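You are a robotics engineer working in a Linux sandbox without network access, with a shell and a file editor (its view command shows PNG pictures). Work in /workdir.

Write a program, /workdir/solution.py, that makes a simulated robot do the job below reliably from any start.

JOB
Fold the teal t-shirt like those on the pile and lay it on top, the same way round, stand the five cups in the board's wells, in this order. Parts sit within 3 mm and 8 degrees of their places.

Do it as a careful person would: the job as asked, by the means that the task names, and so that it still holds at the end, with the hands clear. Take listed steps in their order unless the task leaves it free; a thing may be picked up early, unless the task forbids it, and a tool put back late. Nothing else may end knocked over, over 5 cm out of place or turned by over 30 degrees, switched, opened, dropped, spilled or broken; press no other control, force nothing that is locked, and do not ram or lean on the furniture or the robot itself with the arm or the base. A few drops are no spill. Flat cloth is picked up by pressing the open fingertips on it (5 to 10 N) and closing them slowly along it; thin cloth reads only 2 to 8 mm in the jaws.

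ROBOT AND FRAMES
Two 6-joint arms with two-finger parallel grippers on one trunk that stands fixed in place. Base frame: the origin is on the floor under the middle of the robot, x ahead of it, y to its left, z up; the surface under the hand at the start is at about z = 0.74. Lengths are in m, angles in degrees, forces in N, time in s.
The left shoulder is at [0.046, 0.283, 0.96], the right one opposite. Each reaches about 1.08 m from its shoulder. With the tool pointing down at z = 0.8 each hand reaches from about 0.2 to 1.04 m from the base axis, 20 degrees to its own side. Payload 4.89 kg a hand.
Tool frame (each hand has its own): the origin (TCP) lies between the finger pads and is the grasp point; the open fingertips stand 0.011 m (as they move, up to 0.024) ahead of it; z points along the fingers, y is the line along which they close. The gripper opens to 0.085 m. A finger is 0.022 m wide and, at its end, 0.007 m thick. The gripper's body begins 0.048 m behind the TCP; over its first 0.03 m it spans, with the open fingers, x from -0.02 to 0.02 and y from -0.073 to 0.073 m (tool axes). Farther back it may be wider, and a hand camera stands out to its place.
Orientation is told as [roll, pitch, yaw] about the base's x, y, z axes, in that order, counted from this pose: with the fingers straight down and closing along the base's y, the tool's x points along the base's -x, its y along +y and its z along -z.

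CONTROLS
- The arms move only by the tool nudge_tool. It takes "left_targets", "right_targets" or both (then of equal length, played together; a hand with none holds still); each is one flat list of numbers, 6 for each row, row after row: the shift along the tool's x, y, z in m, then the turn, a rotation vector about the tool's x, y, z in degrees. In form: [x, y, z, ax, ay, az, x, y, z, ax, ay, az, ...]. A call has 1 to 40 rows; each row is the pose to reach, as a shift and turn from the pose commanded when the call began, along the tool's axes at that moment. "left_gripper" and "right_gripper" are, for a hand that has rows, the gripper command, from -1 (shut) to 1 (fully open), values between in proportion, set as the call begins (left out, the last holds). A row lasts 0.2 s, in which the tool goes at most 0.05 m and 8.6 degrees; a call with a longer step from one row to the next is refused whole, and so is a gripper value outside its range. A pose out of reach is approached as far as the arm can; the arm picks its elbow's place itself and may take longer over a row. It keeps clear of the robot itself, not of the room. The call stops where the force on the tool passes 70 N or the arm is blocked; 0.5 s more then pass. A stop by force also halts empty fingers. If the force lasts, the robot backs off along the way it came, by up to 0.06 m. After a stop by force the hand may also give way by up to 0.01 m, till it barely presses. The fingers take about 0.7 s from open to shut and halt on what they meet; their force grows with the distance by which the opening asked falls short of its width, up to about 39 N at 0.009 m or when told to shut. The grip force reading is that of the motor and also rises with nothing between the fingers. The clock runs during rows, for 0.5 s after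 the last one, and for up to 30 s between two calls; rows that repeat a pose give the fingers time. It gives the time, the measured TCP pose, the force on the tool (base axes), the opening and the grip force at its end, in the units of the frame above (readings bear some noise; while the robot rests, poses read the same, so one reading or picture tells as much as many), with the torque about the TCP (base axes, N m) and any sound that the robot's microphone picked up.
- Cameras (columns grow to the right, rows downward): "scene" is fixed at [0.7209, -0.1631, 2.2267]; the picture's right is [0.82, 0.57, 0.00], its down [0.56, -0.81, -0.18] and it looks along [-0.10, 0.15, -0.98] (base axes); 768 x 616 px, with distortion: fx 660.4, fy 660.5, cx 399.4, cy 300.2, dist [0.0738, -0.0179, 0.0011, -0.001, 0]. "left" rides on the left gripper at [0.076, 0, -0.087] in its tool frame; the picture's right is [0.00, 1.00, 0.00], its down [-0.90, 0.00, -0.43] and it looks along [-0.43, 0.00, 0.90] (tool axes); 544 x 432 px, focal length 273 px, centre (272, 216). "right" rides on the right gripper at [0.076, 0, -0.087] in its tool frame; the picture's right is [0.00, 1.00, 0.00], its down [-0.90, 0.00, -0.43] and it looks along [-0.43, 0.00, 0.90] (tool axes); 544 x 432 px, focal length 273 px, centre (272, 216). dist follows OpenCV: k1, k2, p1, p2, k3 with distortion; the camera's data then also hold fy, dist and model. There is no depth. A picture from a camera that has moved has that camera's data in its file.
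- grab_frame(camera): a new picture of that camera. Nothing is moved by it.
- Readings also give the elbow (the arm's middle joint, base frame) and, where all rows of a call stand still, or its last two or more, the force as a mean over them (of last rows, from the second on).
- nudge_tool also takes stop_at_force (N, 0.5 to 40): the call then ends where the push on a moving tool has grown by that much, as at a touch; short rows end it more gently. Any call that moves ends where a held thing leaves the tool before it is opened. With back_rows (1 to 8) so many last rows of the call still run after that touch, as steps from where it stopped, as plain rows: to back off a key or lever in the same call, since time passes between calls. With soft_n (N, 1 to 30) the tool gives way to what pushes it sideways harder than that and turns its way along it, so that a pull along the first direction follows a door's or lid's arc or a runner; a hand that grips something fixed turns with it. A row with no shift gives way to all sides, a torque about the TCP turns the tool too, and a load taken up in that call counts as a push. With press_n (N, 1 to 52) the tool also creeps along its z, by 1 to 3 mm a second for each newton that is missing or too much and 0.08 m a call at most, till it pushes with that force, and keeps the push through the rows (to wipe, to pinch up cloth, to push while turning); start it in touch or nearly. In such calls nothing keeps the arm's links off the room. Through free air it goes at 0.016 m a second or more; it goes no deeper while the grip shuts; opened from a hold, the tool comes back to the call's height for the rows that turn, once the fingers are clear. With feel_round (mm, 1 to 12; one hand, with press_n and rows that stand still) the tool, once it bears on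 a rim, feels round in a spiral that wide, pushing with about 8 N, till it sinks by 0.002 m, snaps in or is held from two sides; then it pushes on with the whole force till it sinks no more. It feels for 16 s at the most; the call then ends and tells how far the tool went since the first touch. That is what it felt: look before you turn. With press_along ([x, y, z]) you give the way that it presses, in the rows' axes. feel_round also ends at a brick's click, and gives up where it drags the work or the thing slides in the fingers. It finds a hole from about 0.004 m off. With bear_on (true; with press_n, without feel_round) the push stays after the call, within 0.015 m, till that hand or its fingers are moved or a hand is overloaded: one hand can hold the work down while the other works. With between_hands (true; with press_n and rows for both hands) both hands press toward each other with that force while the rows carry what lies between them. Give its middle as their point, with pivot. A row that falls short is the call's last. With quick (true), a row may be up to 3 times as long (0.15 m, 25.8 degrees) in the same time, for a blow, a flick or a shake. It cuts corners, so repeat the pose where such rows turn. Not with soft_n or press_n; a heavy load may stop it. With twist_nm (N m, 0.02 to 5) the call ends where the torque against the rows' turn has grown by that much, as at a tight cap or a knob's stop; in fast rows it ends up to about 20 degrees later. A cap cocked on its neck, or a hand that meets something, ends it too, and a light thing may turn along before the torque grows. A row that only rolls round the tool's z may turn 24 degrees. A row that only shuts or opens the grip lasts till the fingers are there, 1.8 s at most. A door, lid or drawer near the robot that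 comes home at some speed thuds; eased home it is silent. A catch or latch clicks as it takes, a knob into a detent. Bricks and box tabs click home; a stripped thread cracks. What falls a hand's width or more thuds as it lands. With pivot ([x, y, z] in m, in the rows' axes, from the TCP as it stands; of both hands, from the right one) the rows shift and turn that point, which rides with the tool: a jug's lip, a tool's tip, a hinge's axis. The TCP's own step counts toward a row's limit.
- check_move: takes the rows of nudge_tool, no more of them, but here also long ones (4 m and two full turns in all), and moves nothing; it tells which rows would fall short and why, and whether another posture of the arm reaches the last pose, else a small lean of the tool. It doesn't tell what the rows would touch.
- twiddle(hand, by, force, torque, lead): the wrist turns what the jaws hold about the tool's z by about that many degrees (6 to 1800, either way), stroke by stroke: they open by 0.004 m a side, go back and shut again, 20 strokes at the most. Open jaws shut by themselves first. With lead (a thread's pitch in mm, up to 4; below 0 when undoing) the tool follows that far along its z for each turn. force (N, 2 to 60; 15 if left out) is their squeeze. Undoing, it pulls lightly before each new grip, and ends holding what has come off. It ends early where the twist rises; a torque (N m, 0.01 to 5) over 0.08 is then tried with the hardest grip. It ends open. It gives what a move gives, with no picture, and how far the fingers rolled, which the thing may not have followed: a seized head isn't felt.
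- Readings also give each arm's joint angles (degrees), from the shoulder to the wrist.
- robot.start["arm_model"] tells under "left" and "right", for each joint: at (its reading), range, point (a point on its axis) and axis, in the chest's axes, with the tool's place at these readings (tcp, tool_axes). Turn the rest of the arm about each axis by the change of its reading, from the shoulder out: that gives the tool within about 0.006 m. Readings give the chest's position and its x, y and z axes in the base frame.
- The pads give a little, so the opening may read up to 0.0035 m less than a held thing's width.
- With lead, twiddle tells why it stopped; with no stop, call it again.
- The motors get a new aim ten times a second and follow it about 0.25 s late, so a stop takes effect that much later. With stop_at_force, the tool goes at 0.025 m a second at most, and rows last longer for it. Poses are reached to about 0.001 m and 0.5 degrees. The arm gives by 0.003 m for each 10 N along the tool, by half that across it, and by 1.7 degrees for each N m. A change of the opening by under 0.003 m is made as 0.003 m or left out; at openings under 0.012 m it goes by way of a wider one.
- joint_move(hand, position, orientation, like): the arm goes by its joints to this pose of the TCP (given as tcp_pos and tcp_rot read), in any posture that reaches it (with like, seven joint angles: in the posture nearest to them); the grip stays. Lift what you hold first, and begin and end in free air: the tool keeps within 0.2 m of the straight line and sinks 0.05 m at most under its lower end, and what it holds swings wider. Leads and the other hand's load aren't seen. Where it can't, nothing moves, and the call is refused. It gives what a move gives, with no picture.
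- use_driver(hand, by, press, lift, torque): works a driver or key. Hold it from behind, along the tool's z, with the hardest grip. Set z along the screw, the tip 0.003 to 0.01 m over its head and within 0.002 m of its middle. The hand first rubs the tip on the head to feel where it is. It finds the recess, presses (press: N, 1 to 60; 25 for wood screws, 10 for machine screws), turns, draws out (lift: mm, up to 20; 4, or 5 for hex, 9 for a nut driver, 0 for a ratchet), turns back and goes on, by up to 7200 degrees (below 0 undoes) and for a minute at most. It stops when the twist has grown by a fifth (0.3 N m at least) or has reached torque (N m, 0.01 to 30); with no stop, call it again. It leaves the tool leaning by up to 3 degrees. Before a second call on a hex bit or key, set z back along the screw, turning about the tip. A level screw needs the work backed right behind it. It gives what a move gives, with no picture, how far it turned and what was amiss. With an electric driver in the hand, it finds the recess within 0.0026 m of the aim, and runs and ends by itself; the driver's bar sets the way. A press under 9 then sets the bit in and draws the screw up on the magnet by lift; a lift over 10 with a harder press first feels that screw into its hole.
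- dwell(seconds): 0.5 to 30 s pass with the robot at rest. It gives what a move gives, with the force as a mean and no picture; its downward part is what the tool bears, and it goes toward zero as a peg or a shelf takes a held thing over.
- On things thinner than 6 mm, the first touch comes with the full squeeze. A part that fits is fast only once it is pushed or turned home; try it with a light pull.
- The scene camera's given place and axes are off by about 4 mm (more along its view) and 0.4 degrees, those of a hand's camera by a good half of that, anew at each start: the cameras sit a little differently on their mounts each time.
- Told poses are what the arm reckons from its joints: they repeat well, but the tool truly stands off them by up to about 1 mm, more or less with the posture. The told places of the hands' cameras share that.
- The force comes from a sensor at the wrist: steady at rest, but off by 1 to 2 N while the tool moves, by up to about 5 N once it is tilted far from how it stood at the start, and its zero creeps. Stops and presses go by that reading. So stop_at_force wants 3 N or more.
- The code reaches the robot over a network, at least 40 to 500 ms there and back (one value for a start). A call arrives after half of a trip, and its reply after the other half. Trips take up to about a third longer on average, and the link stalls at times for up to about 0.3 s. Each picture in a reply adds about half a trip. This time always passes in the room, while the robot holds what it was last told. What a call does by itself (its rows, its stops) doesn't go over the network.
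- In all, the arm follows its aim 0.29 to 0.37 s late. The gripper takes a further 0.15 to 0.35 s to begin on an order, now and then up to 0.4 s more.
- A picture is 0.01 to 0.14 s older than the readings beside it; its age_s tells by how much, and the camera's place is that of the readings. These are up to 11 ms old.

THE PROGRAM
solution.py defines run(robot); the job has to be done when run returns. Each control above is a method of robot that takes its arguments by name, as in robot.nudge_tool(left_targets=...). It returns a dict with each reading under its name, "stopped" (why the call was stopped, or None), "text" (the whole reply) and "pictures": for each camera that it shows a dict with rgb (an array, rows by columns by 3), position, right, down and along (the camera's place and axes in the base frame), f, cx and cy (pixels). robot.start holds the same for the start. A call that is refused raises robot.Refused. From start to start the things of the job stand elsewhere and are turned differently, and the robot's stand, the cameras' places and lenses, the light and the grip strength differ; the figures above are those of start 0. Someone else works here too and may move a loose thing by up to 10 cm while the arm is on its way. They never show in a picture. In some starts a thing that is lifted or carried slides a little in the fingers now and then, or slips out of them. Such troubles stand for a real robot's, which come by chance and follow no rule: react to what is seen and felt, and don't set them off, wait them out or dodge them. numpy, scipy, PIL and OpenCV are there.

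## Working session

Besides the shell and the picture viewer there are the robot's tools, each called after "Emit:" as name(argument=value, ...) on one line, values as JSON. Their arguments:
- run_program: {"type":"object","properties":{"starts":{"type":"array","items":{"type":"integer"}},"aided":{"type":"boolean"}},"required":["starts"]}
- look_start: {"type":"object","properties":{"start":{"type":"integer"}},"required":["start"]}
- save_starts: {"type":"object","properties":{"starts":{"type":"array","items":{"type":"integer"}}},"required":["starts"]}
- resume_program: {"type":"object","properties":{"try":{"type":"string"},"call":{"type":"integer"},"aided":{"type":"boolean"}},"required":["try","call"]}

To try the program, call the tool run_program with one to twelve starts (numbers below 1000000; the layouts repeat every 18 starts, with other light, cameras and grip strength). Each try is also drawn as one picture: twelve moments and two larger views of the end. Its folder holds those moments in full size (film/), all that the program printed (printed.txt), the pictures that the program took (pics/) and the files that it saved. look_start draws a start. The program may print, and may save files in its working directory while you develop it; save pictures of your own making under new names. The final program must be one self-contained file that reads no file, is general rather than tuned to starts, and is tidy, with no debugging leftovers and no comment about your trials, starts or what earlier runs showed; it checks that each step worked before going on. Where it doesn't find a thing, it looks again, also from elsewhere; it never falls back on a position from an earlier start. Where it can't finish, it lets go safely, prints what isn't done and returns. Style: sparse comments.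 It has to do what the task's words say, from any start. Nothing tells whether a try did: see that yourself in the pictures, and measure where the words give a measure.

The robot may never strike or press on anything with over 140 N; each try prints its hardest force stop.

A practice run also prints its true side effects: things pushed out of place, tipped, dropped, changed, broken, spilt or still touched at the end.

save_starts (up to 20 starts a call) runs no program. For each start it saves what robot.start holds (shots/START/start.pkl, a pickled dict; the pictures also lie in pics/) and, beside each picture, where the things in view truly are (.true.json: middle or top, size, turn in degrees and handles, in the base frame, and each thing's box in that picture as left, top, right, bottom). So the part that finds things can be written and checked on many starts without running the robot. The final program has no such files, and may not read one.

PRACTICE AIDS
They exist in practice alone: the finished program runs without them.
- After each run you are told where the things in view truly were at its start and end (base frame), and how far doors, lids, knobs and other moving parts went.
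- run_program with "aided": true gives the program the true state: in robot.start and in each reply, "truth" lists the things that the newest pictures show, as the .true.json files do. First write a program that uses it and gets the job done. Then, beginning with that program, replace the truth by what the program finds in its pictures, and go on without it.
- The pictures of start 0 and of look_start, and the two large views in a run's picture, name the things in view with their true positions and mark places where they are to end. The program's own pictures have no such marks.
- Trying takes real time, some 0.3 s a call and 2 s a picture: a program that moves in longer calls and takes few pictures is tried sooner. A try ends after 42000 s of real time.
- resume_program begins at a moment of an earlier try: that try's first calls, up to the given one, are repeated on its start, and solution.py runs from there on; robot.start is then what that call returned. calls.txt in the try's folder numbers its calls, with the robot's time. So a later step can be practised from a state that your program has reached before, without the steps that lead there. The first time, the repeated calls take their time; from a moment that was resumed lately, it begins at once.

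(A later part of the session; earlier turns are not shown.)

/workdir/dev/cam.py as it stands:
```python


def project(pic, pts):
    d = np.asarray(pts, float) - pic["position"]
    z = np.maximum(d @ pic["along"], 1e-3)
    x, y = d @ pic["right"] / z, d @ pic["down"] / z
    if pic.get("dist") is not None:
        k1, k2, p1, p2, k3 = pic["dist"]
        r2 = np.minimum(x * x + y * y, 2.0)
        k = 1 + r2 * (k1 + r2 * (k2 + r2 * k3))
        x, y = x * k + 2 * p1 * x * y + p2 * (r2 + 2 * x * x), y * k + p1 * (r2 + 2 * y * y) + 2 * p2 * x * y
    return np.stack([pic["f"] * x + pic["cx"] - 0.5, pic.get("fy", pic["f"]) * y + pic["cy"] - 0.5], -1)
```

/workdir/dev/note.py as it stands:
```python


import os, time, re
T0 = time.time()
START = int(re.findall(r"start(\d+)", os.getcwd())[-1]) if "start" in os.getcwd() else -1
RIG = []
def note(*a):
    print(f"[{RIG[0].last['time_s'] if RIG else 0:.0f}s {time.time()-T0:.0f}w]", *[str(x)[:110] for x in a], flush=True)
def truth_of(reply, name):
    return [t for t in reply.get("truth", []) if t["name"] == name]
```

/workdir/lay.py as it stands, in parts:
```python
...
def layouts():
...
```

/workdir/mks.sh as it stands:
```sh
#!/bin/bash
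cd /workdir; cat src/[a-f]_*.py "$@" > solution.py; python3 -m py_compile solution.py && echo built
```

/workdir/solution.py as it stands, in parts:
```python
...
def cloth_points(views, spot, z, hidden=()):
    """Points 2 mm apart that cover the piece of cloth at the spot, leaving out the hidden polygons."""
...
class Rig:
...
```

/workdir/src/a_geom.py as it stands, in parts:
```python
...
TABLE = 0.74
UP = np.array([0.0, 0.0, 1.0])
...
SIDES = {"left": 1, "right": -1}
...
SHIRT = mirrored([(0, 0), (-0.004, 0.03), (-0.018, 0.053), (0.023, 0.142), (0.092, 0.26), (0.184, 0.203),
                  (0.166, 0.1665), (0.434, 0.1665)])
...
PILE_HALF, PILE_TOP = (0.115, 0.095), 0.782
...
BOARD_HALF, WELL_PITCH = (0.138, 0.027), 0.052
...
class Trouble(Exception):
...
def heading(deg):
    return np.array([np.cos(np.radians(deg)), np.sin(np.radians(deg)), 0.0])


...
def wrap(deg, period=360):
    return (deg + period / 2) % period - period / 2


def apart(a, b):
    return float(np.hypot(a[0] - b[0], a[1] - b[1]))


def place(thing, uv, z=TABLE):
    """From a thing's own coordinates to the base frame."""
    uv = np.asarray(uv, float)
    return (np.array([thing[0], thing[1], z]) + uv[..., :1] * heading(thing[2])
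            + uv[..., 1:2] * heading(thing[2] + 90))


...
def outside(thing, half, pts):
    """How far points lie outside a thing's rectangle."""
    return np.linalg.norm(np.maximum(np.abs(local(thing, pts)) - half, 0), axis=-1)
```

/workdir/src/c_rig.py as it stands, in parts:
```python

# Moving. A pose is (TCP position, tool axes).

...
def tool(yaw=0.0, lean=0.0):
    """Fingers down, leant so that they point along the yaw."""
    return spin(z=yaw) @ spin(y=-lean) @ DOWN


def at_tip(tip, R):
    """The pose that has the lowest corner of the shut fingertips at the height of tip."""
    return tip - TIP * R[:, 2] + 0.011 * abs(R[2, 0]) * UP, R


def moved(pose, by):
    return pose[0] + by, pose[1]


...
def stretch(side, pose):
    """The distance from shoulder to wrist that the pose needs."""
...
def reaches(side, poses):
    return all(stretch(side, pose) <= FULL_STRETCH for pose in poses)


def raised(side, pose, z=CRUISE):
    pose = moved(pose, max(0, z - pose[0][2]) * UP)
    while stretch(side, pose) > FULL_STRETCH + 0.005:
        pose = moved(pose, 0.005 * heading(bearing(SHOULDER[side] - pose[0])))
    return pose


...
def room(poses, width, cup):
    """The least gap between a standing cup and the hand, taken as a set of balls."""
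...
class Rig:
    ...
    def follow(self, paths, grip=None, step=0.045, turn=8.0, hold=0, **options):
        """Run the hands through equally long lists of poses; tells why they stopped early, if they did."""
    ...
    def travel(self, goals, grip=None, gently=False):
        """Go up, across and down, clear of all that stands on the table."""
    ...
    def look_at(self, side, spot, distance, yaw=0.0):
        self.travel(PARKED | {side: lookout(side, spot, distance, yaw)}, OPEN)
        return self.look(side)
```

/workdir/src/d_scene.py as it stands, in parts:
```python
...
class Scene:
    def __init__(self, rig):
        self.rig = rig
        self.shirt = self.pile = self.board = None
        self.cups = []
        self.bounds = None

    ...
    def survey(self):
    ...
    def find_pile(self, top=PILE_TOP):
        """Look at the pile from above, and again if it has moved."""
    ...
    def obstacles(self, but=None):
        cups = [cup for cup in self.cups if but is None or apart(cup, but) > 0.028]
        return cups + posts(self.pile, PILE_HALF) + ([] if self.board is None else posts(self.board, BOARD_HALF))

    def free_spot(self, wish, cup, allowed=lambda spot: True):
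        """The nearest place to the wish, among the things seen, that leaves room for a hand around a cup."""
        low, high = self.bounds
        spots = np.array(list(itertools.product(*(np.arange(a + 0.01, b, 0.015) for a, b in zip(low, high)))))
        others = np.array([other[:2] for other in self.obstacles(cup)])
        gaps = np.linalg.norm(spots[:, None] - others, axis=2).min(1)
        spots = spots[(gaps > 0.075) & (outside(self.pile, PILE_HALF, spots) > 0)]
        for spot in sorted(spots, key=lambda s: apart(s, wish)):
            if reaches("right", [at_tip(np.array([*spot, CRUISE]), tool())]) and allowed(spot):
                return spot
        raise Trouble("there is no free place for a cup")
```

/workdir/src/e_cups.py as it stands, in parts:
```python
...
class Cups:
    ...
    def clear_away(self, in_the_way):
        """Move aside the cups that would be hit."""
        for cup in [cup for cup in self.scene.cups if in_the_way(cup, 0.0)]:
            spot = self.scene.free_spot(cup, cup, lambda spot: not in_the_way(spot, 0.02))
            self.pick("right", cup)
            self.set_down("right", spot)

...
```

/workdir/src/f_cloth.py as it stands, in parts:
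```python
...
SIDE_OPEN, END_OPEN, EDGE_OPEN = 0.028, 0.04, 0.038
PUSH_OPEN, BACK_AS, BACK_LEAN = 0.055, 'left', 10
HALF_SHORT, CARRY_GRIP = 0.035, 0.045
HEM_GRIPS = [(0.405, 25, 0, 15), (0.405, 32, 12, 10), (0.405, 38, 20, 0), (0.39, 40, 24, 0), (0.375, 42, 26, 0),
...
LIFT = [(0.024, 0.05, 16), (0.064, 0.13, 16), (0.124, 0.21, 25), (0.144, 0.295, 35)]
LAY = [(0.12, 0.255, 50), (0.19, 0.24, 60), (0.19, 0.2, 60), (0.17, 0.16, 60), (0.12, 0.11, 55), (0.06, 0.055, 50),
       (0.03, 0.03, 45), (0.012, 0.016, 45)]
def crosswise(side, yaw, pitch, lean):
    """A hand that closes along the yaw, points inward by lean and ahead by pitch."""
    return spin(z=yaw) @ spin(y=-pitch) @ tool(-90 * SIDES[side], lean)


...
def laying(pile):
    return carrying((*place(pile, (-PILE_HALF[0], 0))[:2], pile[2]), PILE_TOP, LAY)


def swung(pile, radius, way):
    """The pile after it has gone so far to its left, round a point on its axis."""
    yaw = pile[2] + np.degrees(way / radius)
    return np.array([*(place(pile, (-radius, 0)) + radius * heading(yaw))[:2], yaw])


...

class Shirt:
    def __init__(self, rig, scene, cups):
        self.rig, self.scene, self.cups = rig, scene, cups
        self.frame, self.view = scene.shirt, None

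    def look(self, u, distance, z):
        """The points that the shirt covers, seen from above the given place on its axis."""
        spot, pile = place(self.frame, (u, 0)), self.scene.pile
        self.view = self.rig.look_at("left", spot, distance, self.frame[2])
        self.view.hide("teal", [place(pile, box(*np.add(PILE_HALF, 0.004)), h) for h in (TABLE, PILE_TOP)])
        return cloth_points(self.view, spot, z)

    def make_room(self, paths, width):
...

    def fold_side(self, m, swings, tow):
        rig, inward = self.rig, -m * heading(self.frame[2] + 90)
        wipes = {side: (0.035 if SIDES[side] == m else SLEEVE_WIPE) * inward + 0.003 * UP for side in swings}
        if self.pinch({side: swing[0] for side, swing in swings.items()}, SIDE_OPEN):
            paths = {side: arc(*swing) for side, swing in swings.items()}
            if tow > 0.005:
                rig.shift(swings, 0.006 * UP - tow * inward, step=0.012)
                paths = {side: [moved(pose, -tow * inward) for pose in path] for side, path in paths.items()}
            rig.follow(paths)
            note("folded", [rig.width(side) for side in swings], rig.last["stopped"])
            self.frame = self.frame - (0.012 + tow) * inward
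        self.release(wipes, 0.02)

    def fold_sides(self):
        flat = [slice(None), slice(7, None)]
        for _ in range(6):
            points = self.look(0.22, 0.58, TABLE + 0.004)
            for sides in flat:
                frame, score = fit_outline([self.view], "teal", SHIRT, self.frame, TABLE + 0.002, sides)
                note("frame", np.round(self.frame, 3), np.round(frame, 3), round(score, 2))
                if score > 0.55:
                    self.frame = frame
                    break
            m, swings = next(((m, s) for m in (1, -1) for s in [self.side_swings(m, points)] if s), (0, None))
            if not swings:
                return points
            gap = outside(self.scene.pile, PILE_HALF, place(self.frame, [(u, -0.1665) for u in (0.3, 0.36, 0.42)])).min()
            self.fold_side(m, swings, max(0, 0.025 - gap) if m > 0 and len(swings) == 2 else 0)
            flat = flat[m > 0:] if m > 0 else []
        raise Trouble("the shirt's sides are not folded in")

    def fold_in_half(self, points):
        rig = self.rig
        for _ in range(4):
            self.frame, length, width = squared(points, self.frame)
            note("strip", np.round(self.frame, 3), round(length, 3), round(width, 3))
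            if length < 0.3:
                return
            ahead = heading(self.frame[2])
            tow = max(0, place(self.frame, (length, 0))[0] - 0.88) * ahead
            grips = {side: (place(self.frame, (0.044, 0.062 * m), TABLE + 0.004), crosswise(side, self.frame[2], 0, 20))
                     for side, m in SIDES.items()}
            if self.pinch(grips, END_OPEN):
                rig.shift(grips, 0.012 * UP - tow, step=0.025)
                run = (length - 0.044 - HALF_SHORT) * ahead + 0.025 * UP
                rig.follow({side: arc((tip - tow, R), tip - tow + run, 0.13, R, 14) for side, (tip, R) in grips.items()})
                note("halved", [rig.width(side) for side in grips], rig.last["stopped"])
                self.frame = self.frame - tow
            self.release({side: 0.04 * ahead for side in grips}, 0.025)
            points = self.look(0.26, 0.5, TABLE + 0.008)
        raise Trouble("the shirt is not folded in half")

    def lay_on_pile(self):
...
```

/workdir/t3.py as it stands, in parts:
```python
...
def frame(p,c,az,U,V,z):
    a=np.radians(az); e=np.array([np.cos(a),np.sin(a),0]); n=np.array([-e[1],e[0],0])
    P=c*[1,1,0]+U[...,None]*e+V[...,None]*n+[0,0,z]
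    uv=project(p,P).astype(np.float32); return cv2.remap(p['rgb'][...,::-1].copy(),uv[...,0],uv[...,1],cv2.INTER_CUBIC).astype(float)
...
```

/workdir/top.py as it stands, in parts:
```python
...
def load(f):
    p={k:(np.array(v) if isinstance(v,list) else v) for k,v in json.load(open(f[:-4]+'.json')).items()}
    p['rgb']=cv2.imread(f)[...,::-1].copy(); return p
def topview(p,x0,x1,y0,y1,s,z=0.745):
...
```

```bash
cd /workdir; cat > t10.py <<'E'
from lay import layouts
import glob
for f in sorted(glob.glob('src/[a-f]_*.py')): exec(open(f).read())
def st(pile,radius,way,m,pitch,lean,As):
    there = swung(pile, radius, way)
    R = crosswise(As, there[2], pitch, lean)
    tip = place(there, (0.008 / radius, m * (PILE_HALF[1] + 0.011)), TABLE + PUSH_OPEN / 2 * abs(R[2, 1]))
    return stretch('right',at_tip(tip,R))
for k in (2,9,14):
    l=layouts()[k]; P=np.array([*l['pile'][:2],l['pile_az']])
    for r in (-.5,-1,3,.8,.5,.35,.27,.22):
        w=next((w for w in np.arange(0,.4,.01) if all(reaches(s,p) for s,p in laying(swung(P,r,w)).items())),None)
        if w is None: continue
        print(k,r,round(w,2),swung(P,r,w).round(2),[[round(float(st(P,r,x,m,p,le,A)),3) for x in (0,w)] for m,p,le,A in ((-1,12,0,'right'),(-1,20,0,'right'),(1,12,10,'left'),(1,20,10,'left'),(1,20,-30,'right'))])
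lay=laying(np.array([.9,-.3,10]))
print([round(stretch('left',p),3) for p in lay['left']])
E
python3 t10.py; cat dev/kin.py
```

```text
2 3 0.21 [ 0.95 -0.15  8.01] [[0.762, 0.762], [0.729, 0.73], [0.77, 0.812], [0.739, 0.782], [0.768, 0.822]]
2 0.8 0.18 [ 0.94 -0.18 16.89] [[0.769, 0.77], [0.737, 0.738], [0.778, 0.771], [0.746, 0.739], [0.775, 0.766]]
2 0.5 0.17 [ 0.93 -0.19 23.48] [[0.775, 0.78], [0.743, 0.748], [0.784, 0.747], [0.752, 0.716], [0.781, 0.733]]
2 0.35 0.16 [ 0.93 -0.2  30.19] [[0.782, 0.791], [0.75, 0.761], [0.791, 0.726], [0.759, 0.694], [0.788, 0.702]]
2 0.27 0.16 [ 0.92 -0.21 37.95] [[0.789, 0.802], [0.756, 0.773], [0.797, 0.702], [0.766, 0.671], [0.794, 0.669]]
9 -0.5 0.15 [ 0.94 -0.16  9.81] [[0.809, 0.737], [0.779, 0.704], [0.723, 0.775], [0.692, 0.744], [0.693, 0.782]]
9 -1 0.13 [ 0.94 -0.18 19.55] [[0.816, 0.756], [0.786, 0.724], [0.731, 0.742], [0.7, 0.711], [0.701, 0.734]]
9 3 0.13 [ 0.93 -0.19 29.48] [[0.826, 0.776], [0.796, 0.745], [0.741, 0.716], [0.71, 0.684], [0.712, 0.694]]
9 0.8 0.13 [ 0.92 -0.19 36.31] [[0.832, 0.789], [0.802, 0.76], [0.748, 0.698], [0.717, 0.667], [0.719, 0.668]]
9 0.5 0.13 [ 0.92 -0.2  41.9 ] [[0.838, 0.8], [0.808, 0.772], [0.754, 0.685], [0.723, 0.655], [0.725, 0.647]]
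9 0.35 0.33 [ 0.73 -0.12 81.02] [[0.844, 0.706], [0.814, 0.689], [0.761, 0.486], [0.73, 0.466], [0.732, 0.42]]
14 0.8 0.34 [ 0.99 -0.07  5.35] [[0.705, 0.817], [0.674, 0.785], [0.803, 0.894], [0.775, 0.864], [0.829, 0.911]]
14 0.5 0.27 [ 0.96 -0.14 11.94] [[0.711, 0.796], [0.68, 0.764], [0.809, 0.828], [0.78, 0.797], [0.834, 0.831]]
14 0.35 0.24 [ 0.95 -0.17 20.29] [[0.718, 0.795], [0.686, 0.762], [0.815, 0.781], [0.786, 0.75], [0.839, 0.772]]
14 0.27 0.22 [ 0.93 -0.19 27.69] [[0.725, 0.799], [0.693, 0.767], [0.821, 0.747], [0.792, 0.715], [0.845, 0.727]]
14 0.22 0.21 [ 0.92 -0.21 35.69] [[0.731, 0.805], [0.7, 0.775], [0.827, 0.716], [0.798, 0.685], [0.851, 0.685]]
[np.float64(0.803), np.float64(0.838), np.float64(0.834), np.float64(0.82), np.float64(0.789), np.float64(0.756), np.float64(0.742), np.float64(0.733)]


BASE = {"left": np.array([0.06, 0.42, 0.96]), "right": np.array([0.06, -0.42, 0.96])}
UPPER, FORE, OFFSET, WRIST, HAND = 0.425, 0.392, 0.134, 0.1, 0.242


def posture(side, p, R):
    """Wrist places, stretch and last joint angle of the elbow-up arm that holds this pose."""
    m = 1 if side == "left" else -1
    centre = p - HAND * R[:, 2]
    rel = centre - BASE[side]
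    az = np.arctan2(rel[1], rel[0]) + m * np.arcsin(min(1, OFFSET / np.hypot(*rel[:2])))
    out = np.array([np.cos(az), np.sin(az), 0])
    n = np.cross(UP, out)
    axis = unit(np.cross(R[:, 2], n))
    wrist2 = centre - WRIST * axis
    wrist1 = wrist2 + m * (OFFSET - 0.007) * n
    r, h = (wrist1 - BASE[side]) @ out, wrist1[2] - BASE[side][2]
    span = np.hypot(r, h)
    rise = np.arctan2(h, r) + np.arccos(np.clip((span ** 2 + UPPER ** 2 - FORE ** 2) / (2 * span * UPPER), -1, 1))
    elbow = BASE[side] + UPPER * (np.cos(rise) * out + np.sin(rise) * UP)
    roll = np.degrees(np.arctan2(axis @ R[:, 1], -axis @ R[:, 0]))
    return dict(span=span, roll=m * roll, centre=centre, wrist1=wrist1, wrist2=wrist2, elbow=elbow, n=m * n)
```

```bash
cd /workdir; python3 - <<'E'
s=open('src/f_cloth.py').read()
a=s.index('def swung'); b=s.index('class Shirt:')
s=s[:a]+'''def swung(pile, way, turn):
    """The pile after it has gone so far to its left along a bend."""
    return np.array([*(place(pile, (0, 0)) + way * heading(pile[2] + 90 + turn / 2))[:2], pile[2] + turn])


def pushing(pile, way, turn, lean):
    """The right hand's poses and opening that swing the pile with both fingertips on its side."""
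    side = "right" if way > 0 else "left"
    stations = [(0, 0.02)] + [(t, 0) for t in np.linspace(0, 1, 9)] + [(1, 0.02)]
    for pitch, width in ((0, 0.06), (6, 0.06), (12, 0.055), (16, 0.045), (20, 0.038), (23, 0.033)):
        poses = []
        for t, gap in stations:
            there = swung(pile, t * way, t * turn)
            R = crosswise(side, there[2], pitch, lean)
            uv = 0.008 * np.radians(turn) / way, SIDES[side] * (PILE_HALF[1] + 0.011 + gap)
            poses.append(at_tip(place(there, uv, TABLE + 0.002 + (width / 2 + 0.007) * abs(R[2, 1])), R))
        if reaches("right", poses):
            return poses, width
    return None


def plan_push(pile):
    """The shortest swing (way, turn) that brings the pile's far end within both hands' reach."""
    for way, bend in itertools.product(np.arange(0, 0.28, 0.01), (0, 60, 110, 160, 210, -60)):
        if all(reaches(side, path) for side, path in laying(swung(pile, way, bend * way)).items()):
            if not way:
                return 0, 0
            way, turn = way + 0.01, bend * (way + 0.01)
            if pushing(pile, way, turn, 0) and pushing(swung(pile, way, turn), -way, -turn, PUSH_LEAN):
                return way, turn
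    raise Trouble("the pile is out of reach")


'''+s[b:]
s=s.replace("PUSH_OPEN, BACK_AS, BACK_LEAN = 0.055, 'left', 10\n","PUSH_LEAN, HEM_LIMIT = 10, 0.88\n")
s=s.replace("(0.12, 0.255, 50), (0.19, 0.24, 60), (0.19, 0.2, 60), (0.17, 0.16, 60), (0.12, 0.11, 55)","(0.12, 0.26, 55), (0.19, 0.245, 70), (0.19, 0.2, 70), (0.17, 0.16, 66), (0.12, 0.11, 57)")
s=s.replace("[0] - 0.88) * ahead","[0] - HEM_LIMIT) * ahead")
s=s.replace('''        return cloth_points(self.view, spot, z)
''','''        self.scene.cloth = cloth_points(self.view, spot, z)
        return self.scene.cloth
''')
s=s.replace('''            gap = outside(self.scene.pile, PILE_HALF, place(self.frame, [(u, -0.1665) for u in (0.3, 0.36, 0.42)])).min()
            self.fold_side(m, swings, max(0, 0.025 - gap) if m > 0 and len(swings) == 2 else 0)
            flat = flat[m > 0:] if m > 0 else []
''','''            self.fold_side(m, swings, self.tow() if m > 0 and len(swings) == 2 else 0)
            flat = [slice(7, None)] if m > 0 else []
''')
s=s.replace('''    def fold_side(self''','''    def tow(self):
        """How far to draw the shirt to the left, to leave room for the fingers and for the pile."""
        scene = self.scene
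        pushed = swung(scene.pile, *plan_push(scene.pile))
        far = min(0.45, HEM_LIMIT + 0.02 - self.frame[0])
        for tow in np.arange(0, 0.12, 0.005):
            hem = place(self.frame, [(u, tow - 0.1665) for u in (0.3, 0.36, 0.42)])
            package = place(self.frame, [(far - u, tow - 0.095) for u in (0, 0.04, 0.08, 0.12)])
            sleeve = place(self.frame, SHIRT[3:8] + (0, tow + 0.012))
            roomy = outside(scene.pile, PILE_HALF, hem).min() > 0.025 and outside(pushed, PILE_HALF, package).min() > 0.025
            if roomy or scene.board is not None and outside(scene.board, BOARD_HALF, sleeve).min() < 0.015:
                break
        return tow

    def fold_side(self''')
s+='''
    def push_pile(self, way, turn, lean):
        rig, pile = self.rig, self.scene.pile
        plan = pushing(pile, way, turn, lean)
        if plan is None:
            raise Trouble("the pile cannot be pushed")
        poses, width = plan
        sweep = [swung(pile, t * way, t * turn) for t in np.linspace(0, 1, 9)]
        self.cups.clear_away(lambda cup, margin: min(outside(there, PILE_HALF, cup) for there in sweep) < 0.035 + margin
                             or room(poses, width, cup) < 0.004 + margin)
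        rig.travel(PARKED | {"right": raised("right", poses[0], poses[0][0][2] + 0.08)}, width)
        if not rig.follow({"right": [moved(poses[0], 0.03 * UP), poses[0]]}, step=0.005, stop_at_force=6):
            rig.follow({"right": poses[1:]}, step=0.005, stop_at_force=25)
        note("pushed", round(way, 3), round(turn), width, rig.last["stopped"], np.round(sweep[-1], 3))
        self.scene.pile = sweep[-1]

    def fetch_pile(self):
        for _ in range(3):
            way, turn = plan_push(self.scene.pile)
            if not way:
                return
            self.push_pile(way, turn, 0)
            self.scene.find_pile()
            note("pile", np.round(self.scene.pile, 3))
        raise Trouble("the pile is out of reach")

    def return_pile(self, home):
        for _ in range(3):
            pile = self.scene.pile
            turn = wrap(home[2] - pile[2])
            way = (home[:2] - pile[:2]) @ heading(pile[2] + 90 + turn / 2)[:2]
            if abs(way) < 0.015:
                return
            self.push_pile(way, np.clip(turn, -230 * abs(way), 230 * abs(way)), PUSH_LEAN)
            self.scene.find_pile(PILE_TOP + 0.015)
            note("pile", np.round(self.scene.pile, 3), np.round(home, 3))
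        raise Trouble("the pile is not back in its place")

    def fold(self):
        self.fold_in_half(self.fold_sides())
        self.scene.find_pile()
        home = self.scene.pile
        try:
            self.fetch_pile()
            self.lay_on_pile()
            self.scene.cloth = np.zeros((0, 3))
        finally:
            self.return_pile(home)
'''
open('src/f_cloth.py','w').write(s)
s=open('src/d_scene.py').read()
s=s.replace("        self.cups = []\n","        self.cups, self.cloth = [], np.zeros((0, 3))\n")
s=s.replace('''self.obstacles(cup)])
        gaps''','''[*self.obstacles(cup), *self.cloth[::40]]])
        gaps''')
open('src/d_scene.py','w').write(s)
E
cat > t10.py <<'E'
from lay import layouts
import glob,time
for f in sorted(glob.glob('src/[a-f]_*.py')): exec(open(f).read())
for k,l in layouts().items():
    P=np.array([*l['pile'][:2],l['pile_az']]); t0=time.time()
    w,t=plan_push(P); Q=swung(P,w,t)
    sc=Scene(None); sc.pile=P; sc.shirt=np.array([*l['neck'][:2],0]); sc.board=np.array([*l['board'][:2],l['board_az']])
    sh=Shirt(None,sc,None)
    cups=[c[:2].round(2) for c,y in l['cups'] if min(outside(swung(P,w*x,t*x),PILE_HALF,c) for x in np.linspace(0,1,8))<.035] if w else []
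    lay=laying(Q); po=lay['left']+lay['right']
    c2=[c[:2].round(2) for c,y in l['cups'] if room(po,.022,c)<.004]
    print(k,round(w,2),round(t),Q.round(2),'tow',round(sh.tow(),3),cups,c2,w and (pushing(P,w,t,0)[1],pushing(Q,-w,-t,10)[1]),round(time.time()-t0,1))
E
python3 t10.py
```

```text
0 0 0 [ 0.87 -0.24 12.  ] tow 0.02 [] [array([ 0.67, -0.39])] 0 0.0
1 0.03 0 [ 0.8  -0.33 13.  ] tow 0.0 [] [] (0.06, 0.06) 0.0
2 0.18 20 [ 0.93 -0.18 23.8 ] tow 0.035 [array([ 0.85, -0.2 ])] [array([ 0.81, -0.32])] (0.055, 0.055) 0.2
3 0 0 [ 0.82 -0.27  1.  ] tow 0.0 [] [] 0 0.0
4 0 0 [ 0.8  -0.16  0.  ] tow 0.0 [] [] 0 0.0
5 0 0 [ 0.82 -0.3  -8.  ] tow 0.0 [] [] 0 0.0
6 0.16 18 [ 0.92 -0.2  21.6 ] tow 0.015 [] [] (0.06, 0.06) 0.2
7 0.05 6 [ 0.92 -0.19  6.5 ] tow 0.0 [] [array([ 0.73, -0.31])] (0.06, 0.055) 0.1
8 0.1 0 [ 0.89 -0.24 13.  ] tow 0.0 [] [] (0.06, 0.06) 0.1
9 0.14 0 [ 0.93 -0.18 27.  ] tow 0.04 [] [] (0.033, 0.06) 0.1
10 0.15 17 [ 0.92 -0.19 24.5 ] tow 0.015 [array([ 0.79, -0.26])] [] (0.055, 0.06) 0.1
11 0 0 [ 0.82 -0.22  0.  ] tow 0.0 [] [] 0 0.0
12 0.1 16 [ 0.89 -0.24  8.  ] tow 0.0 [] [] (0.06, 0.06) 0.1
13 0 0 [ 0.81 -0.28 26.  ] tow 0.0 [] [array([ 0.62, -0.28])] 0 0.0
14 0.23 48 [ 0.93 -0.18 29.3 ] tow 0.095 [] [] (0.045, 0.033) 0.2
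15 0.11 0 [ 0.86 -0.27 20.  ] tow 0.0 [] [] (0.06, 0.06) 0.1
16 0 0 [ 0.85 -0.28  4.  ] tow 0.015 [] [] 0 0.0
17 0.06 0 [ 0.8  -0.33  9.  ] tow 0.0 [] [] (0.06, 0.06) 0.1
```

```bash
cd /workdir; cat > dev/t_cloth.py <<'E'
def run(robot):
    global SLEEVE_GRIP, SLEEVE_WIPE
    rig = Rig(robot); RIG.append(rig)
    scene = Scene(rig)
    scene.survey()
    scene.middle = place(scene.shirt, (0.1, 0))
    if apart(scene.pile, (.822, -.303)) < .015: SLEEVE_GRIP = (0.004, 0.024)
    if apart(scene.pile, (.847, -.281)) < .015: SLEEVE_GRIP = (0.018, 0.04)
    note(os.getcwd(), SLEEVE_GRIP, SLEEVE_WIPE, np.round(scene.shirt, 3), np.round(scene.pile, 3))
    cups = Cups(rig, scene)
    try:
        Shirt(rig, scene, cups).fold()
    except Trouble as t:
        note("TROUBLE", t)
    rig.look_at("right", scene.pile, 0.36, scene.pile[2])
    p = scene.pile
    rig.travel({"right": (place(p, (0, -0.24), 0.85), tool(p[2] + 90, 35))})
    rig.look("right")
E
./mks.sh dev/note.py dev/t_cloth.py
```

```text
built
```

Emit:
run_program(starts=[57,59,52,50])

```text
start 57: the program ran to its end; ended at 120 s after 73 calls; force stops 0; side effects: none; picture: runs/020_start57/film.png
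truly, at the start (base frame, m): teal t-shirt middle [0.734, 0.05, 0.742], its own corners (two of the hem, then the upper outer ends) [[0.966, 0.216, 0.742], [0.965, -0.117, 0.742], [0.619, -0.203, 0.743], [0.619, 0.302, 0.743]], the middle of its top edge [0.531, 0.05, 0.742], 100% lying open; prize board middle [0.67, 0.46, 0.75], turned -150.0 degrees; prize cup middle [0.523, -0.281, 0.771], turned -171.0 degrees; prize cup middle [0.642, -0.251, 0.771], turned -22.0 degrees; prize cup middle [0.58, -0.388, 0.771], turned 98.0 degrees; prize cup middle [0.588, -0.26, 0.771], turned -173.0 degrees; prize cup middle [0.615, -0.503, 0.771], turned 32.0 degrees; folded teal t-shirt middle [0.817, -0.274, 0.771], turned -89.0 degrees; folded teal t-shirt middle [0.812, -0.28, 0.75], turned -92.0 degrees
truly, at the end (base frame, m): teal t-shirt middle [0.811, -0.269, 0.795], its own corners (two of the hem, then the upper outer ends) [[0.869, -0.241, 0.791], [0.855, -0.284, 0.799], [0.839, -0.299, 0.79], [0.881, -0.23, 0.784]], the middle of its top edge [0.931, -0.275, 0.783], 30% lying open; prize board middle [0.67, 0.46, 0.75], turned -150.0 degrees; prize cup middle [0.523, -0.281, 0.771], turned -171.0 degrees; prize cup middle [0.642, -0.251, 0.771], turned -22.0 degrees; prize cup middle [0.58, -0.388, 0.771], turned 98.0 degrees; prize cup middle [0.588, -0.26, 0.771], turned -173.0 degrees; prize cup middle [0.615, -0.503, 0.771], turned 32.0 degrees; folded teal t-shirt middle [0.817, -0.274, 0.771], turned -89.0 degrees; folded teal t-shirt middle [0.812, -0.28, 0.75], turned -92.0 degrees
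[6s 9w] /workdir/runs/020_start57 (0.025, 0.055) 0.0 [0.534 0.05  0.337] [ 0.818 -0.273  1.429]
[11s 12w] frame [0.534 0.05  0.337] [ 0.534  0.048 -0.109] 0.74
[15s 16w] change [0.05 0.04]
[24s 101w] pinch [0.0032, 0.0036]
[27s 138w] folded [0.0032, 0.0032] None
[34s 173w] frame [ 0.534  0.06  -0.109] [0.529 0.057 1.554] 0.7
[39s 177w] change [0.01 0.01]
[48s 232w] pinch [0.0028, 0.0028]
[51s 258w] folded [0.0024, 0.0024] None
[58s 295w] strip [ 0.531  0.047 -0.346] 0.432 0.171
[62s 299w] change [0.01 0.02]
[68s 348w] pinch [0.0068, 0.0052]
[73s 416w] halved [0.0064, 0.0048] None
[81s 473w] strip [0.702 0.049 0.024] 0.24 0.174
[87s 477w] package [0.702 0.049 0.388] 0.238 0.174
[91s 481w] change [0.03 0.03]
[99s 571w] pinch [0.0072, 0.0072]
[108s 694w] laid [0.0068, 0.0064] None

start 59: the program ran to its end; ended at 140 s after 94 calls; force stops 0; side effects: none; picture: runs/020_start59/film.png
truly, at the start (base frame, m): teal t-shirt middle [0.684, 0.05, 0.742], its own corners (two of the hem, then the upper outer ends) [[0.916, 0.216, 0.742], [0.915, -0.117, 0.742], [0.569, -0.203, 0.743], [0.569, 0.302, 0.743]], the middle of its top edge [0.481, 0.05, 0.742], 100% lying open; prize board middle [0.749, 0.432, 0.75], turned -172.0 degrees; prize cup middle [0.672, -0.459, 0.771], turned -148.0 degrees; prize cup middle [0.494, -0.184, 0.771], turned -74.0 degrees; prize cup middle [0.643, -0.239, 0.771], turned 59.0 degrees; prize cup middle [0.578, -0.373, 0.771], turned -13.0 degrees; prize cup middle [0.55, -0.438, 0.771], turned 40.0 degrees; folded teal t-shirt middle [0.822, -0.303, 0.771], turned -98.0 degrees; folded teal t-shirt middle [0.815, -0.308, 0.75], turned -100.0 degrees
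truly, at the end (base frame, m): teal t-shirt middle [0.813, -0.302, 0.794], its own corners (two of the hem, then the upper outer ends) [[0.878, -0.297, 0.791], [0.885, -0.344, 0.789], [0.878, -0.27, 0.793], [0.841, -0.34, 0.797]], the middle of its top edge [0.929, -0.302, 0.783], 28% lying open; prize board middle [0.749, 0.432, 0.75], turned -172.0 degrees; prize cup middle [0.672, -0.459, 0.771], turned -148.0 degrees; prize cup middle [0.49, -0.237, 0.771], turned -90.0 degrees; prize cup middle [0.643, -0.239, 0.771], turned 59.0 degrees; prize cup middle [0.578, -0.373, 0.771], turned -13.0 degrees; prize cup middle [0.55, -0.438, 0.771], turned 40.0 degrees; folded teal t-shirt middle [0.822, -0.303, 0.771], turned -98.0 degrees; folded teal t-shirt middle [0.815, -0.308, 0.75], turned -100.0 degrees
[5s 8w] /workdir/runs/020_start59 (0.004, 0.024) 0.0 [ 0.483  0.052 -0.218] [ 0.822 -0.302 -6.858]
[9s 11w] frame [ 0.483  0.052 -0.218] [0.485 0.051 0.048] 0.79
[13s 15w] change [0. 0.]
[22s 93w] pinch [0.0024, 0.0027]
[24s 126w] folded [0.0024, 0.0027] None
[31s 164w] frame [0.485 0.063 0.048] [ 0.482  0.066 -0.251] 0.77
[66s 188w] change [0.03 0.01]
[74s 244w] pinch [0.0021, 0.0033]
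[77s 267w] folded [0.0021, 0.0033] None
[84s 298w] strip [ 0.477  0.054 -0.804] 0.436 0.17
[88s 301w] change [0.03 0.01]
[96s 369w] pinch [0.0024, 0.0048]
[101s 417w] halved [0.0024, 0.0045] None
[108s 466w] strip [ 0.694  0.046 -2.749] 0.222 0.175
[113s 470w] package [ 0.693  0.046 -3.242] 0.222 0.176
[116s 473w] change [0.02 0.02]
[121s 518w] pinch [0.0069, 0.006]
[130s 695w] laid [0.006, 0.0051] None

start 52: the program ran to its end; ended at 136 s after 79 calls; force stops 0; side effects: none; picture: runs/020_start52/film.png
truly, at the start (base frame, m): teal t-shirt middle [0.734, 0.0, 0.742], its own corners (two of the hem, then the upper outer ends) [[0.966, 0.166, 0.742], [0.965, -0.167, 0.742], [0.619, -0.253, 0.743], [0.619, 0.252, 0.743]], the middle of its top edge [0.531, 0.0, 0.742], 100% lying open; prize board middle [0.732, 0.436, 0.75], turned 20.0 degrees; prize cup middle [0.708, -0.485, 0.771], turned -41.0 degrees; prize cup middle [0.52, -0.38, 0.771], turned 165.0 degrees; prize cup middle [0.525, -0.31, 0.771], turned 110.0 degrees; prize cup middle [0.574, -0.416, 0.771], turned 143.0 degrees; prize cup middle [0.654, -0.303, 0.771], turned 30.0 degrees; folded teal t-shirt middle [0.847, -0.281, 0.771], turned -86.0 degrees; folded teal t-shirt middle [0.842, -0.288, 0.75], turned -88.0 degrees
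truly, at the end (base frame, m): teal t-shirt middle [0.832, -0.285, 0.796], its own corners (two of the hem, then the upper outer ends) [[0.907, -0.26, 0.791], [0.908, -0.332, 0.793], [0.894, -0.241, 0.791], [0.862, -0.273, 0.793]], the middle of its top edge [0.937, -0.274, 0.783], 26% lying open; prize board middle [0.732, 0.436, 0.75], turned 20.0 degrees; prize cup middle [0.708, -0.485, 0.771], turned -41.0 degrees; prize cup middle [0.52, -0.38, 0.771], turned 165.0 degrees; prize cup middle [0.525, -0.31, 0.771], turned 110.0 degrees; prize cup middle [0.574, -0.416, 0.771], turned 143.0 degrees; prize cup middle [0.654, -0.303, 0.771], turned 30.0 degrees; folded teal t-shirt middle [0.847, -0.281, 0.771], turned -86.0 degrees; folded teal t-shirt middle [0.842, -0.288, 0.75], turned -88.0 degrees
[9s 10w] /workdir/runs/020_start52 (0.018, 0.04) 0.0 [ 0.531 -0.    -0.045] [ 0.844 -0.282  5.095]
[14s 14w] frame [ 0.531 -0.    -0.045] [ 0.533  0.002 -0.318] 0.7
[20s 20w] change [0.01 0.03]
[29s 106w] pinch [0.0024, 0.0027]
[34s 155w] folded [0.0024, 0.0024] None
[41s 191w] frame [ 0.533  0.034 -0.318] [0.531 0.03  1.052] 0.66
[53s 199w] change [0.02 0.02]
[63s 278w] pinch [0.0019, 0.0035]
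[66s 313w] folded [0.0019, 0.0035] None
[74s 358w] strip [0.533 0.017 0.792] 0.427 0.167
[78s 362w] change [0.01 0.01]
[87s 433w] pinch [0.0043, 0.0035]
[92s 490w] halved [0.0035, 0.0035] None
[100s 544w] strip [ 0.701  0.013 -2.22 ] 0.2 0.17
[106s 549w] package [ 0.7    0.013 -2.433] 0.2 0.171
[110s 552w] change [0.05 0.05]
[115s 594w] pinch [0.0065, 0.0065]
[124s 722w] laid [0.0059, 0.0059] None

start 50: the program ran to its end; ended at 67 s after 54 calls; force stops 2, the hardest at 75 N; side effects: none; picture: runs/020_start50/film.png
truly, at the start (base frame, m): teal t-shirt middle [0.834, -0.05, 0.742], its own corners (two of the hem, then the upper outer ends) [[1.066, 0.116, 0.742], [1.065, -0.217, 0.742], [0.719, -0.303, 0.743], [0.719, 0.202, 0.743]], the middle of its top edge [0.631, -0.05, 0.742], 100% lying open; prize board middle [0.825, 0.417, 0.75], turned -136.0 degrees; prize cup middle [0.609, -0.536, 0.771], turned -117.0 degrees; prize cup middle [0.635, -0.357, 0.771], turned -172.0 degrees; prize cup middle [0.751, -0.486, 0.771], turned -144.0 degrees; prize cup middle [0.669, -0.548, 0.771], turned -170.0 degrees; prize cup middle [0.712, -0.405, 0.771], turned -97.0 degrees
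truly, at the end (base frame, m): teal t-shirt middle [0.843, -0.044, 0.743], its own corners (two of the hem, then the upper outer ends) [[1.054, 0.105, 0.752], [1.076, -0.202, 0.742], [0.731, -0.295, 0.742], [0.736, 0.205, 0.741]], the middle of its top edge [0.64, -0.044, 0.742], 100% lying open; prize board middle [0.825, 0.417, 0.75], turned -136.0 degrees; prize cup middle [0.609, -0.536, 0.771], turned -117.0 degrees; prize cup middle [0.635, -0.357, 0.771], turned -172.0 degrees; prize cup middle [0.751, -0.486, 0.771], turned -144.0 degrees; prize cup middle [0.669, -0.548, 0.771], turned -170.0 degrees; prize cup middle [0.712, -0.405, 0.771], turned -97.0 degrees; folded teal t-shirt middle [0.948, -0.406, 0.771], turned -109.0 degrees; folded teal t-shirt middle [0.941, -0.41, 0.75], turned -111.0 degrees
[6s 9w] /workdir/runs/020_start50 (0.025, 0.055) 0.0 [ 0.634 -0.051  0.055] [  0.943  -0.404 -18.085]
[11s 12w] frame [ 0.634 -0.051  0.055] [ 0.634 -0.052  0.109] 0.72
[14s 15w] change [0.02 0.04]
[19s 43w] pinch [0.0, 0.002]
[25s 95w] frame [ 0.634 -0.052  0.109] [  0.803   0.197 -33.335] 0.0
[30s 108w] change [0.12 0.18]
[38s 164w] pinch [0.0, 0.0028]
[45s 191w] frame [ 0.634 -0.052  0.109] [ 0.64  -0.05   2.184] 0.69
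[48s 194w] change [0.02 0.03]
[54s 213w] pinch [0.0, 0.0017]
[59s 239w] TROUBLE the shirt is not in sight
```

```bash
cd /workdir
ls runs/020_start57/pics/*.png | tr '\n' ' '; cat runs/020_start50/calls.txt | tr '\n' ';' | cut -c1-2500
```

```text
runs/020_start57/pics/000_left.png runs/020_start57/pics/000_right.png runs/020_start57/pics/000_scene.png runs/020_start57/pics/002_left.png runs/020_start57/pics/003_right.png runs/020_start57/pics/005_left.png runs/020_start57/pics/006_right.png runs/020_start57/pics/009_left.png runs/020_start57/pics/010_right.png runs/020_start57/pics/012_left.png runs/020_start57/pics/016_right.png runs/020_start57/pics/017_left.png runs/020_start57/pics/029_left.png runs/020_start57/pics/033_left.png runs/020_start57/pics/034_right.png runs/020_start57/pics/046_left.png runs/020_start57/pics/050_left.png runs/020_start57/pics/051_right.png runs/020_start57/pics/064_left.png runs/020_start57/pics/066_right.png runs/020_start57/pics/069_left.png runs/020_start57/pics/073_left.png runs/020_start57/pics/074_right.png runs/020_start57/pics/088_right.png runs/020_start57/pics/092_right.png 1 1.8 s nudge_tool;2 2.0 s grab_frame;3 2.4 s grab_frame;4 3.8 s nudge_tool;5 3.9 s grab_frame;6 4.3 s grab_frame;7 5.9 s nudge_tool;8 6.1 s grab_frame;9 6.3 s grab_frame;10 10.6 s nudge_tool;11 10.7 s grab_frame;12 13.3 s nudge_tool;13 14.3 s nudge_tool;14 14.5 s grab_frame;15 14.7 s grab_frame;16 15.8 s nudge_tool;17 17.2 s nudge_tool;18 18.8 s nudge_tool;19 21.2 s nudge_tool;20 22.7 s nudge_tool;21 23.5 s nudge_tool;22 25.2 s nudge_tool;23 25.3 s grab_frame;24 27.0 s nudge_tool;25 28.6 s nudge_tool;26 29.6 s nudge_tool;27 29.8 s grab_frame;28 30.1 s grab_frame;29 31.1 s nudge_tool;30 32.5 s nudge_tool;31 38.3 s nudge_tool;32 40.2 s nudge_tool;33 40.9 s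 nudge_tool;34 42.3 s nudge_tool;35 44.9 s nudge_tool;36 45.0 s grab_frame;37 47.5 s nudge_tool;38 48.5 s nudge_tool;39 48.7 s grab_frame;40 48.9 s grab_frame;41 50.0 s nudge_tool;42 51.6 s nudge_tool;43 53.6 s nudge_tool;44 55.6 s nudge_tool;45 56.4 s nudge_tool;46 57.1 s nudge_tool;47 58.8 s nudge_tool;48 58.9 s grab_frame;49 60.4 s nudge_tool;50 63.0 s nudge_tool;51 63.1 s grab_frame;52 65.6 s nudge_tool;53 66.8 s nudge_tool;54 67.0 s grab_frame;
```

View /workdir/runs/020_start50/film.png

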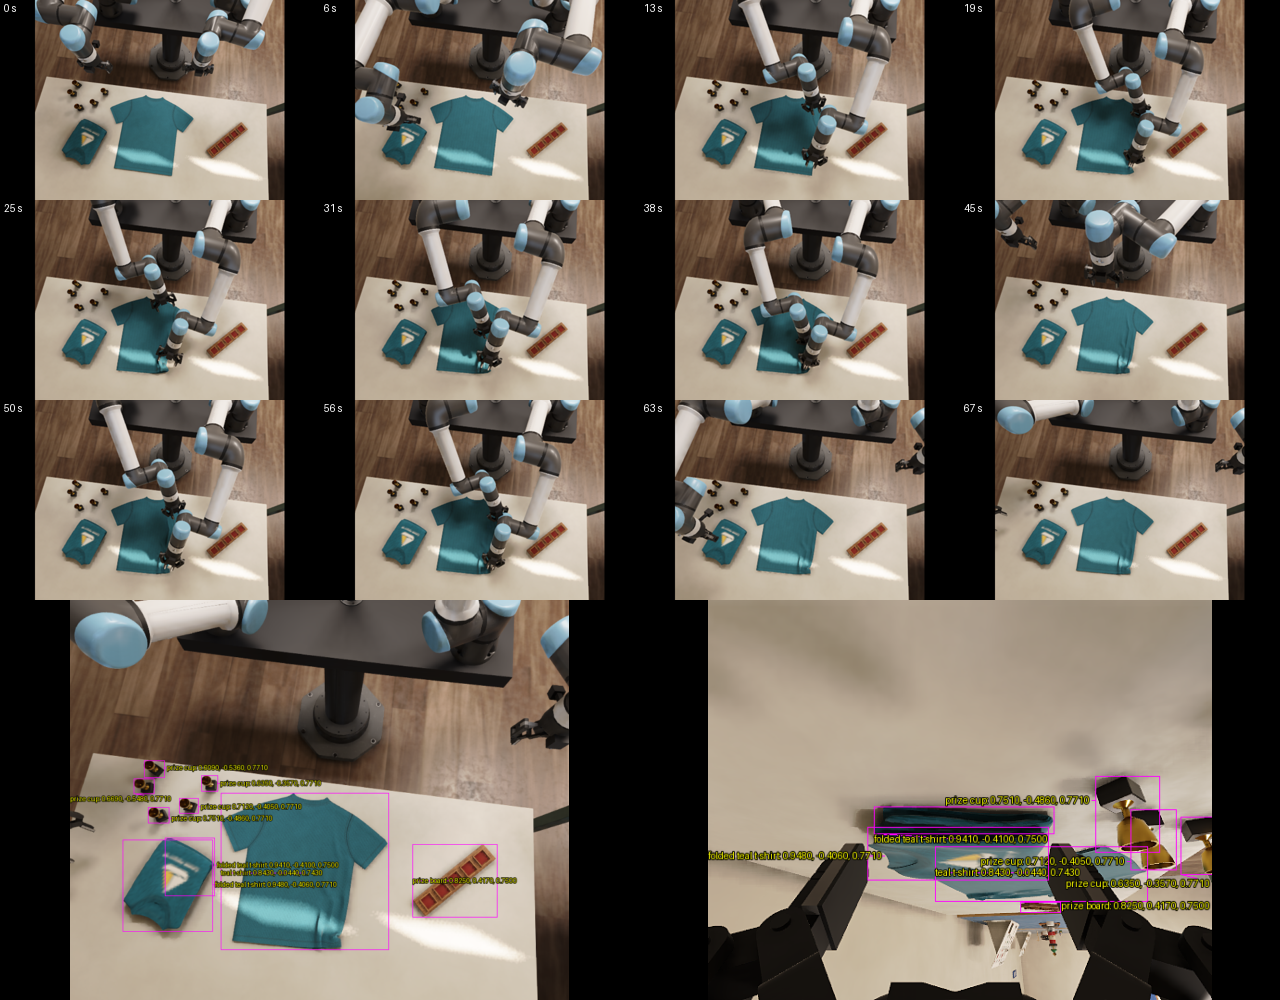

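```bash
cd /workdir; cat > rep.py <<'E'
# usage: rep.py out dirs...  : per run, top views of shirt after each step + final top + side view
import sys,glob,json,re,numpy as np,cv2
from top import load,topview
rows=[]
for d in sys.argv[2:]:
    fs=sorted(glob.glob(d+'/pics/*_[lr]*.png')); P=[(f,load(f)) for f in fs]
    high=[(f,p) for f,p in P if p['position'][2]>1.02 and int(f.split('/')[-1][:3])>12]
    L=[x for x in high if 'left' in x[0]]; R=[x for x in high if 'right' in x[0]]
    def aim(p):
        a=p['along']-0.257*p['down']; return p['position']+a*(0.75-p['position'][2])/a[2]
    ims=[]
    c=aim(L[0][1])
    for f,p in L[:2]: ims.append(topview(p,c[0]-.27,c[0]+.25,c[1]-.17,c[1]+.17,730,z=.75))
    f,p=L[-1]; c=aim(p); ims.append(topview(p,c[0]-.09,c[0]+.23,c[1]-.13,c[1]+.13,1187,z=.755))
    f,p=R[-1]; c=aim(p); ims.append(topview(p,c[0]-.16,c[0]+.16,c[1]-.15,c[1]+.15,1187,z=.795))
    im=cv2.imread(fs[-1])[::-1,::-1][60:250,120:424]; ims.append(cv2.resize((255*(im/255.)**.7).astype(np.uint8),None,fx=1.6,fy=2))
    row=np.hstack([cv2.resize(i,(i.shape[1],380)) for i in ims]); cv2.putText(row,d.split('/')[-1],(30,14),0,.5,(255,0,0),1); rows.append(row)
W=max(r.shape[1] for r in rows)
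cv2.imwrite(sys.argv[1],np.vstack([np.pad(r,((0,0),(0,W-r.shape[1]),(0,0))) for r in rows]),[1,88])
E
python3 rep.py v/a.jpg runs/020_start5[279]
```

```text
(no output)
```

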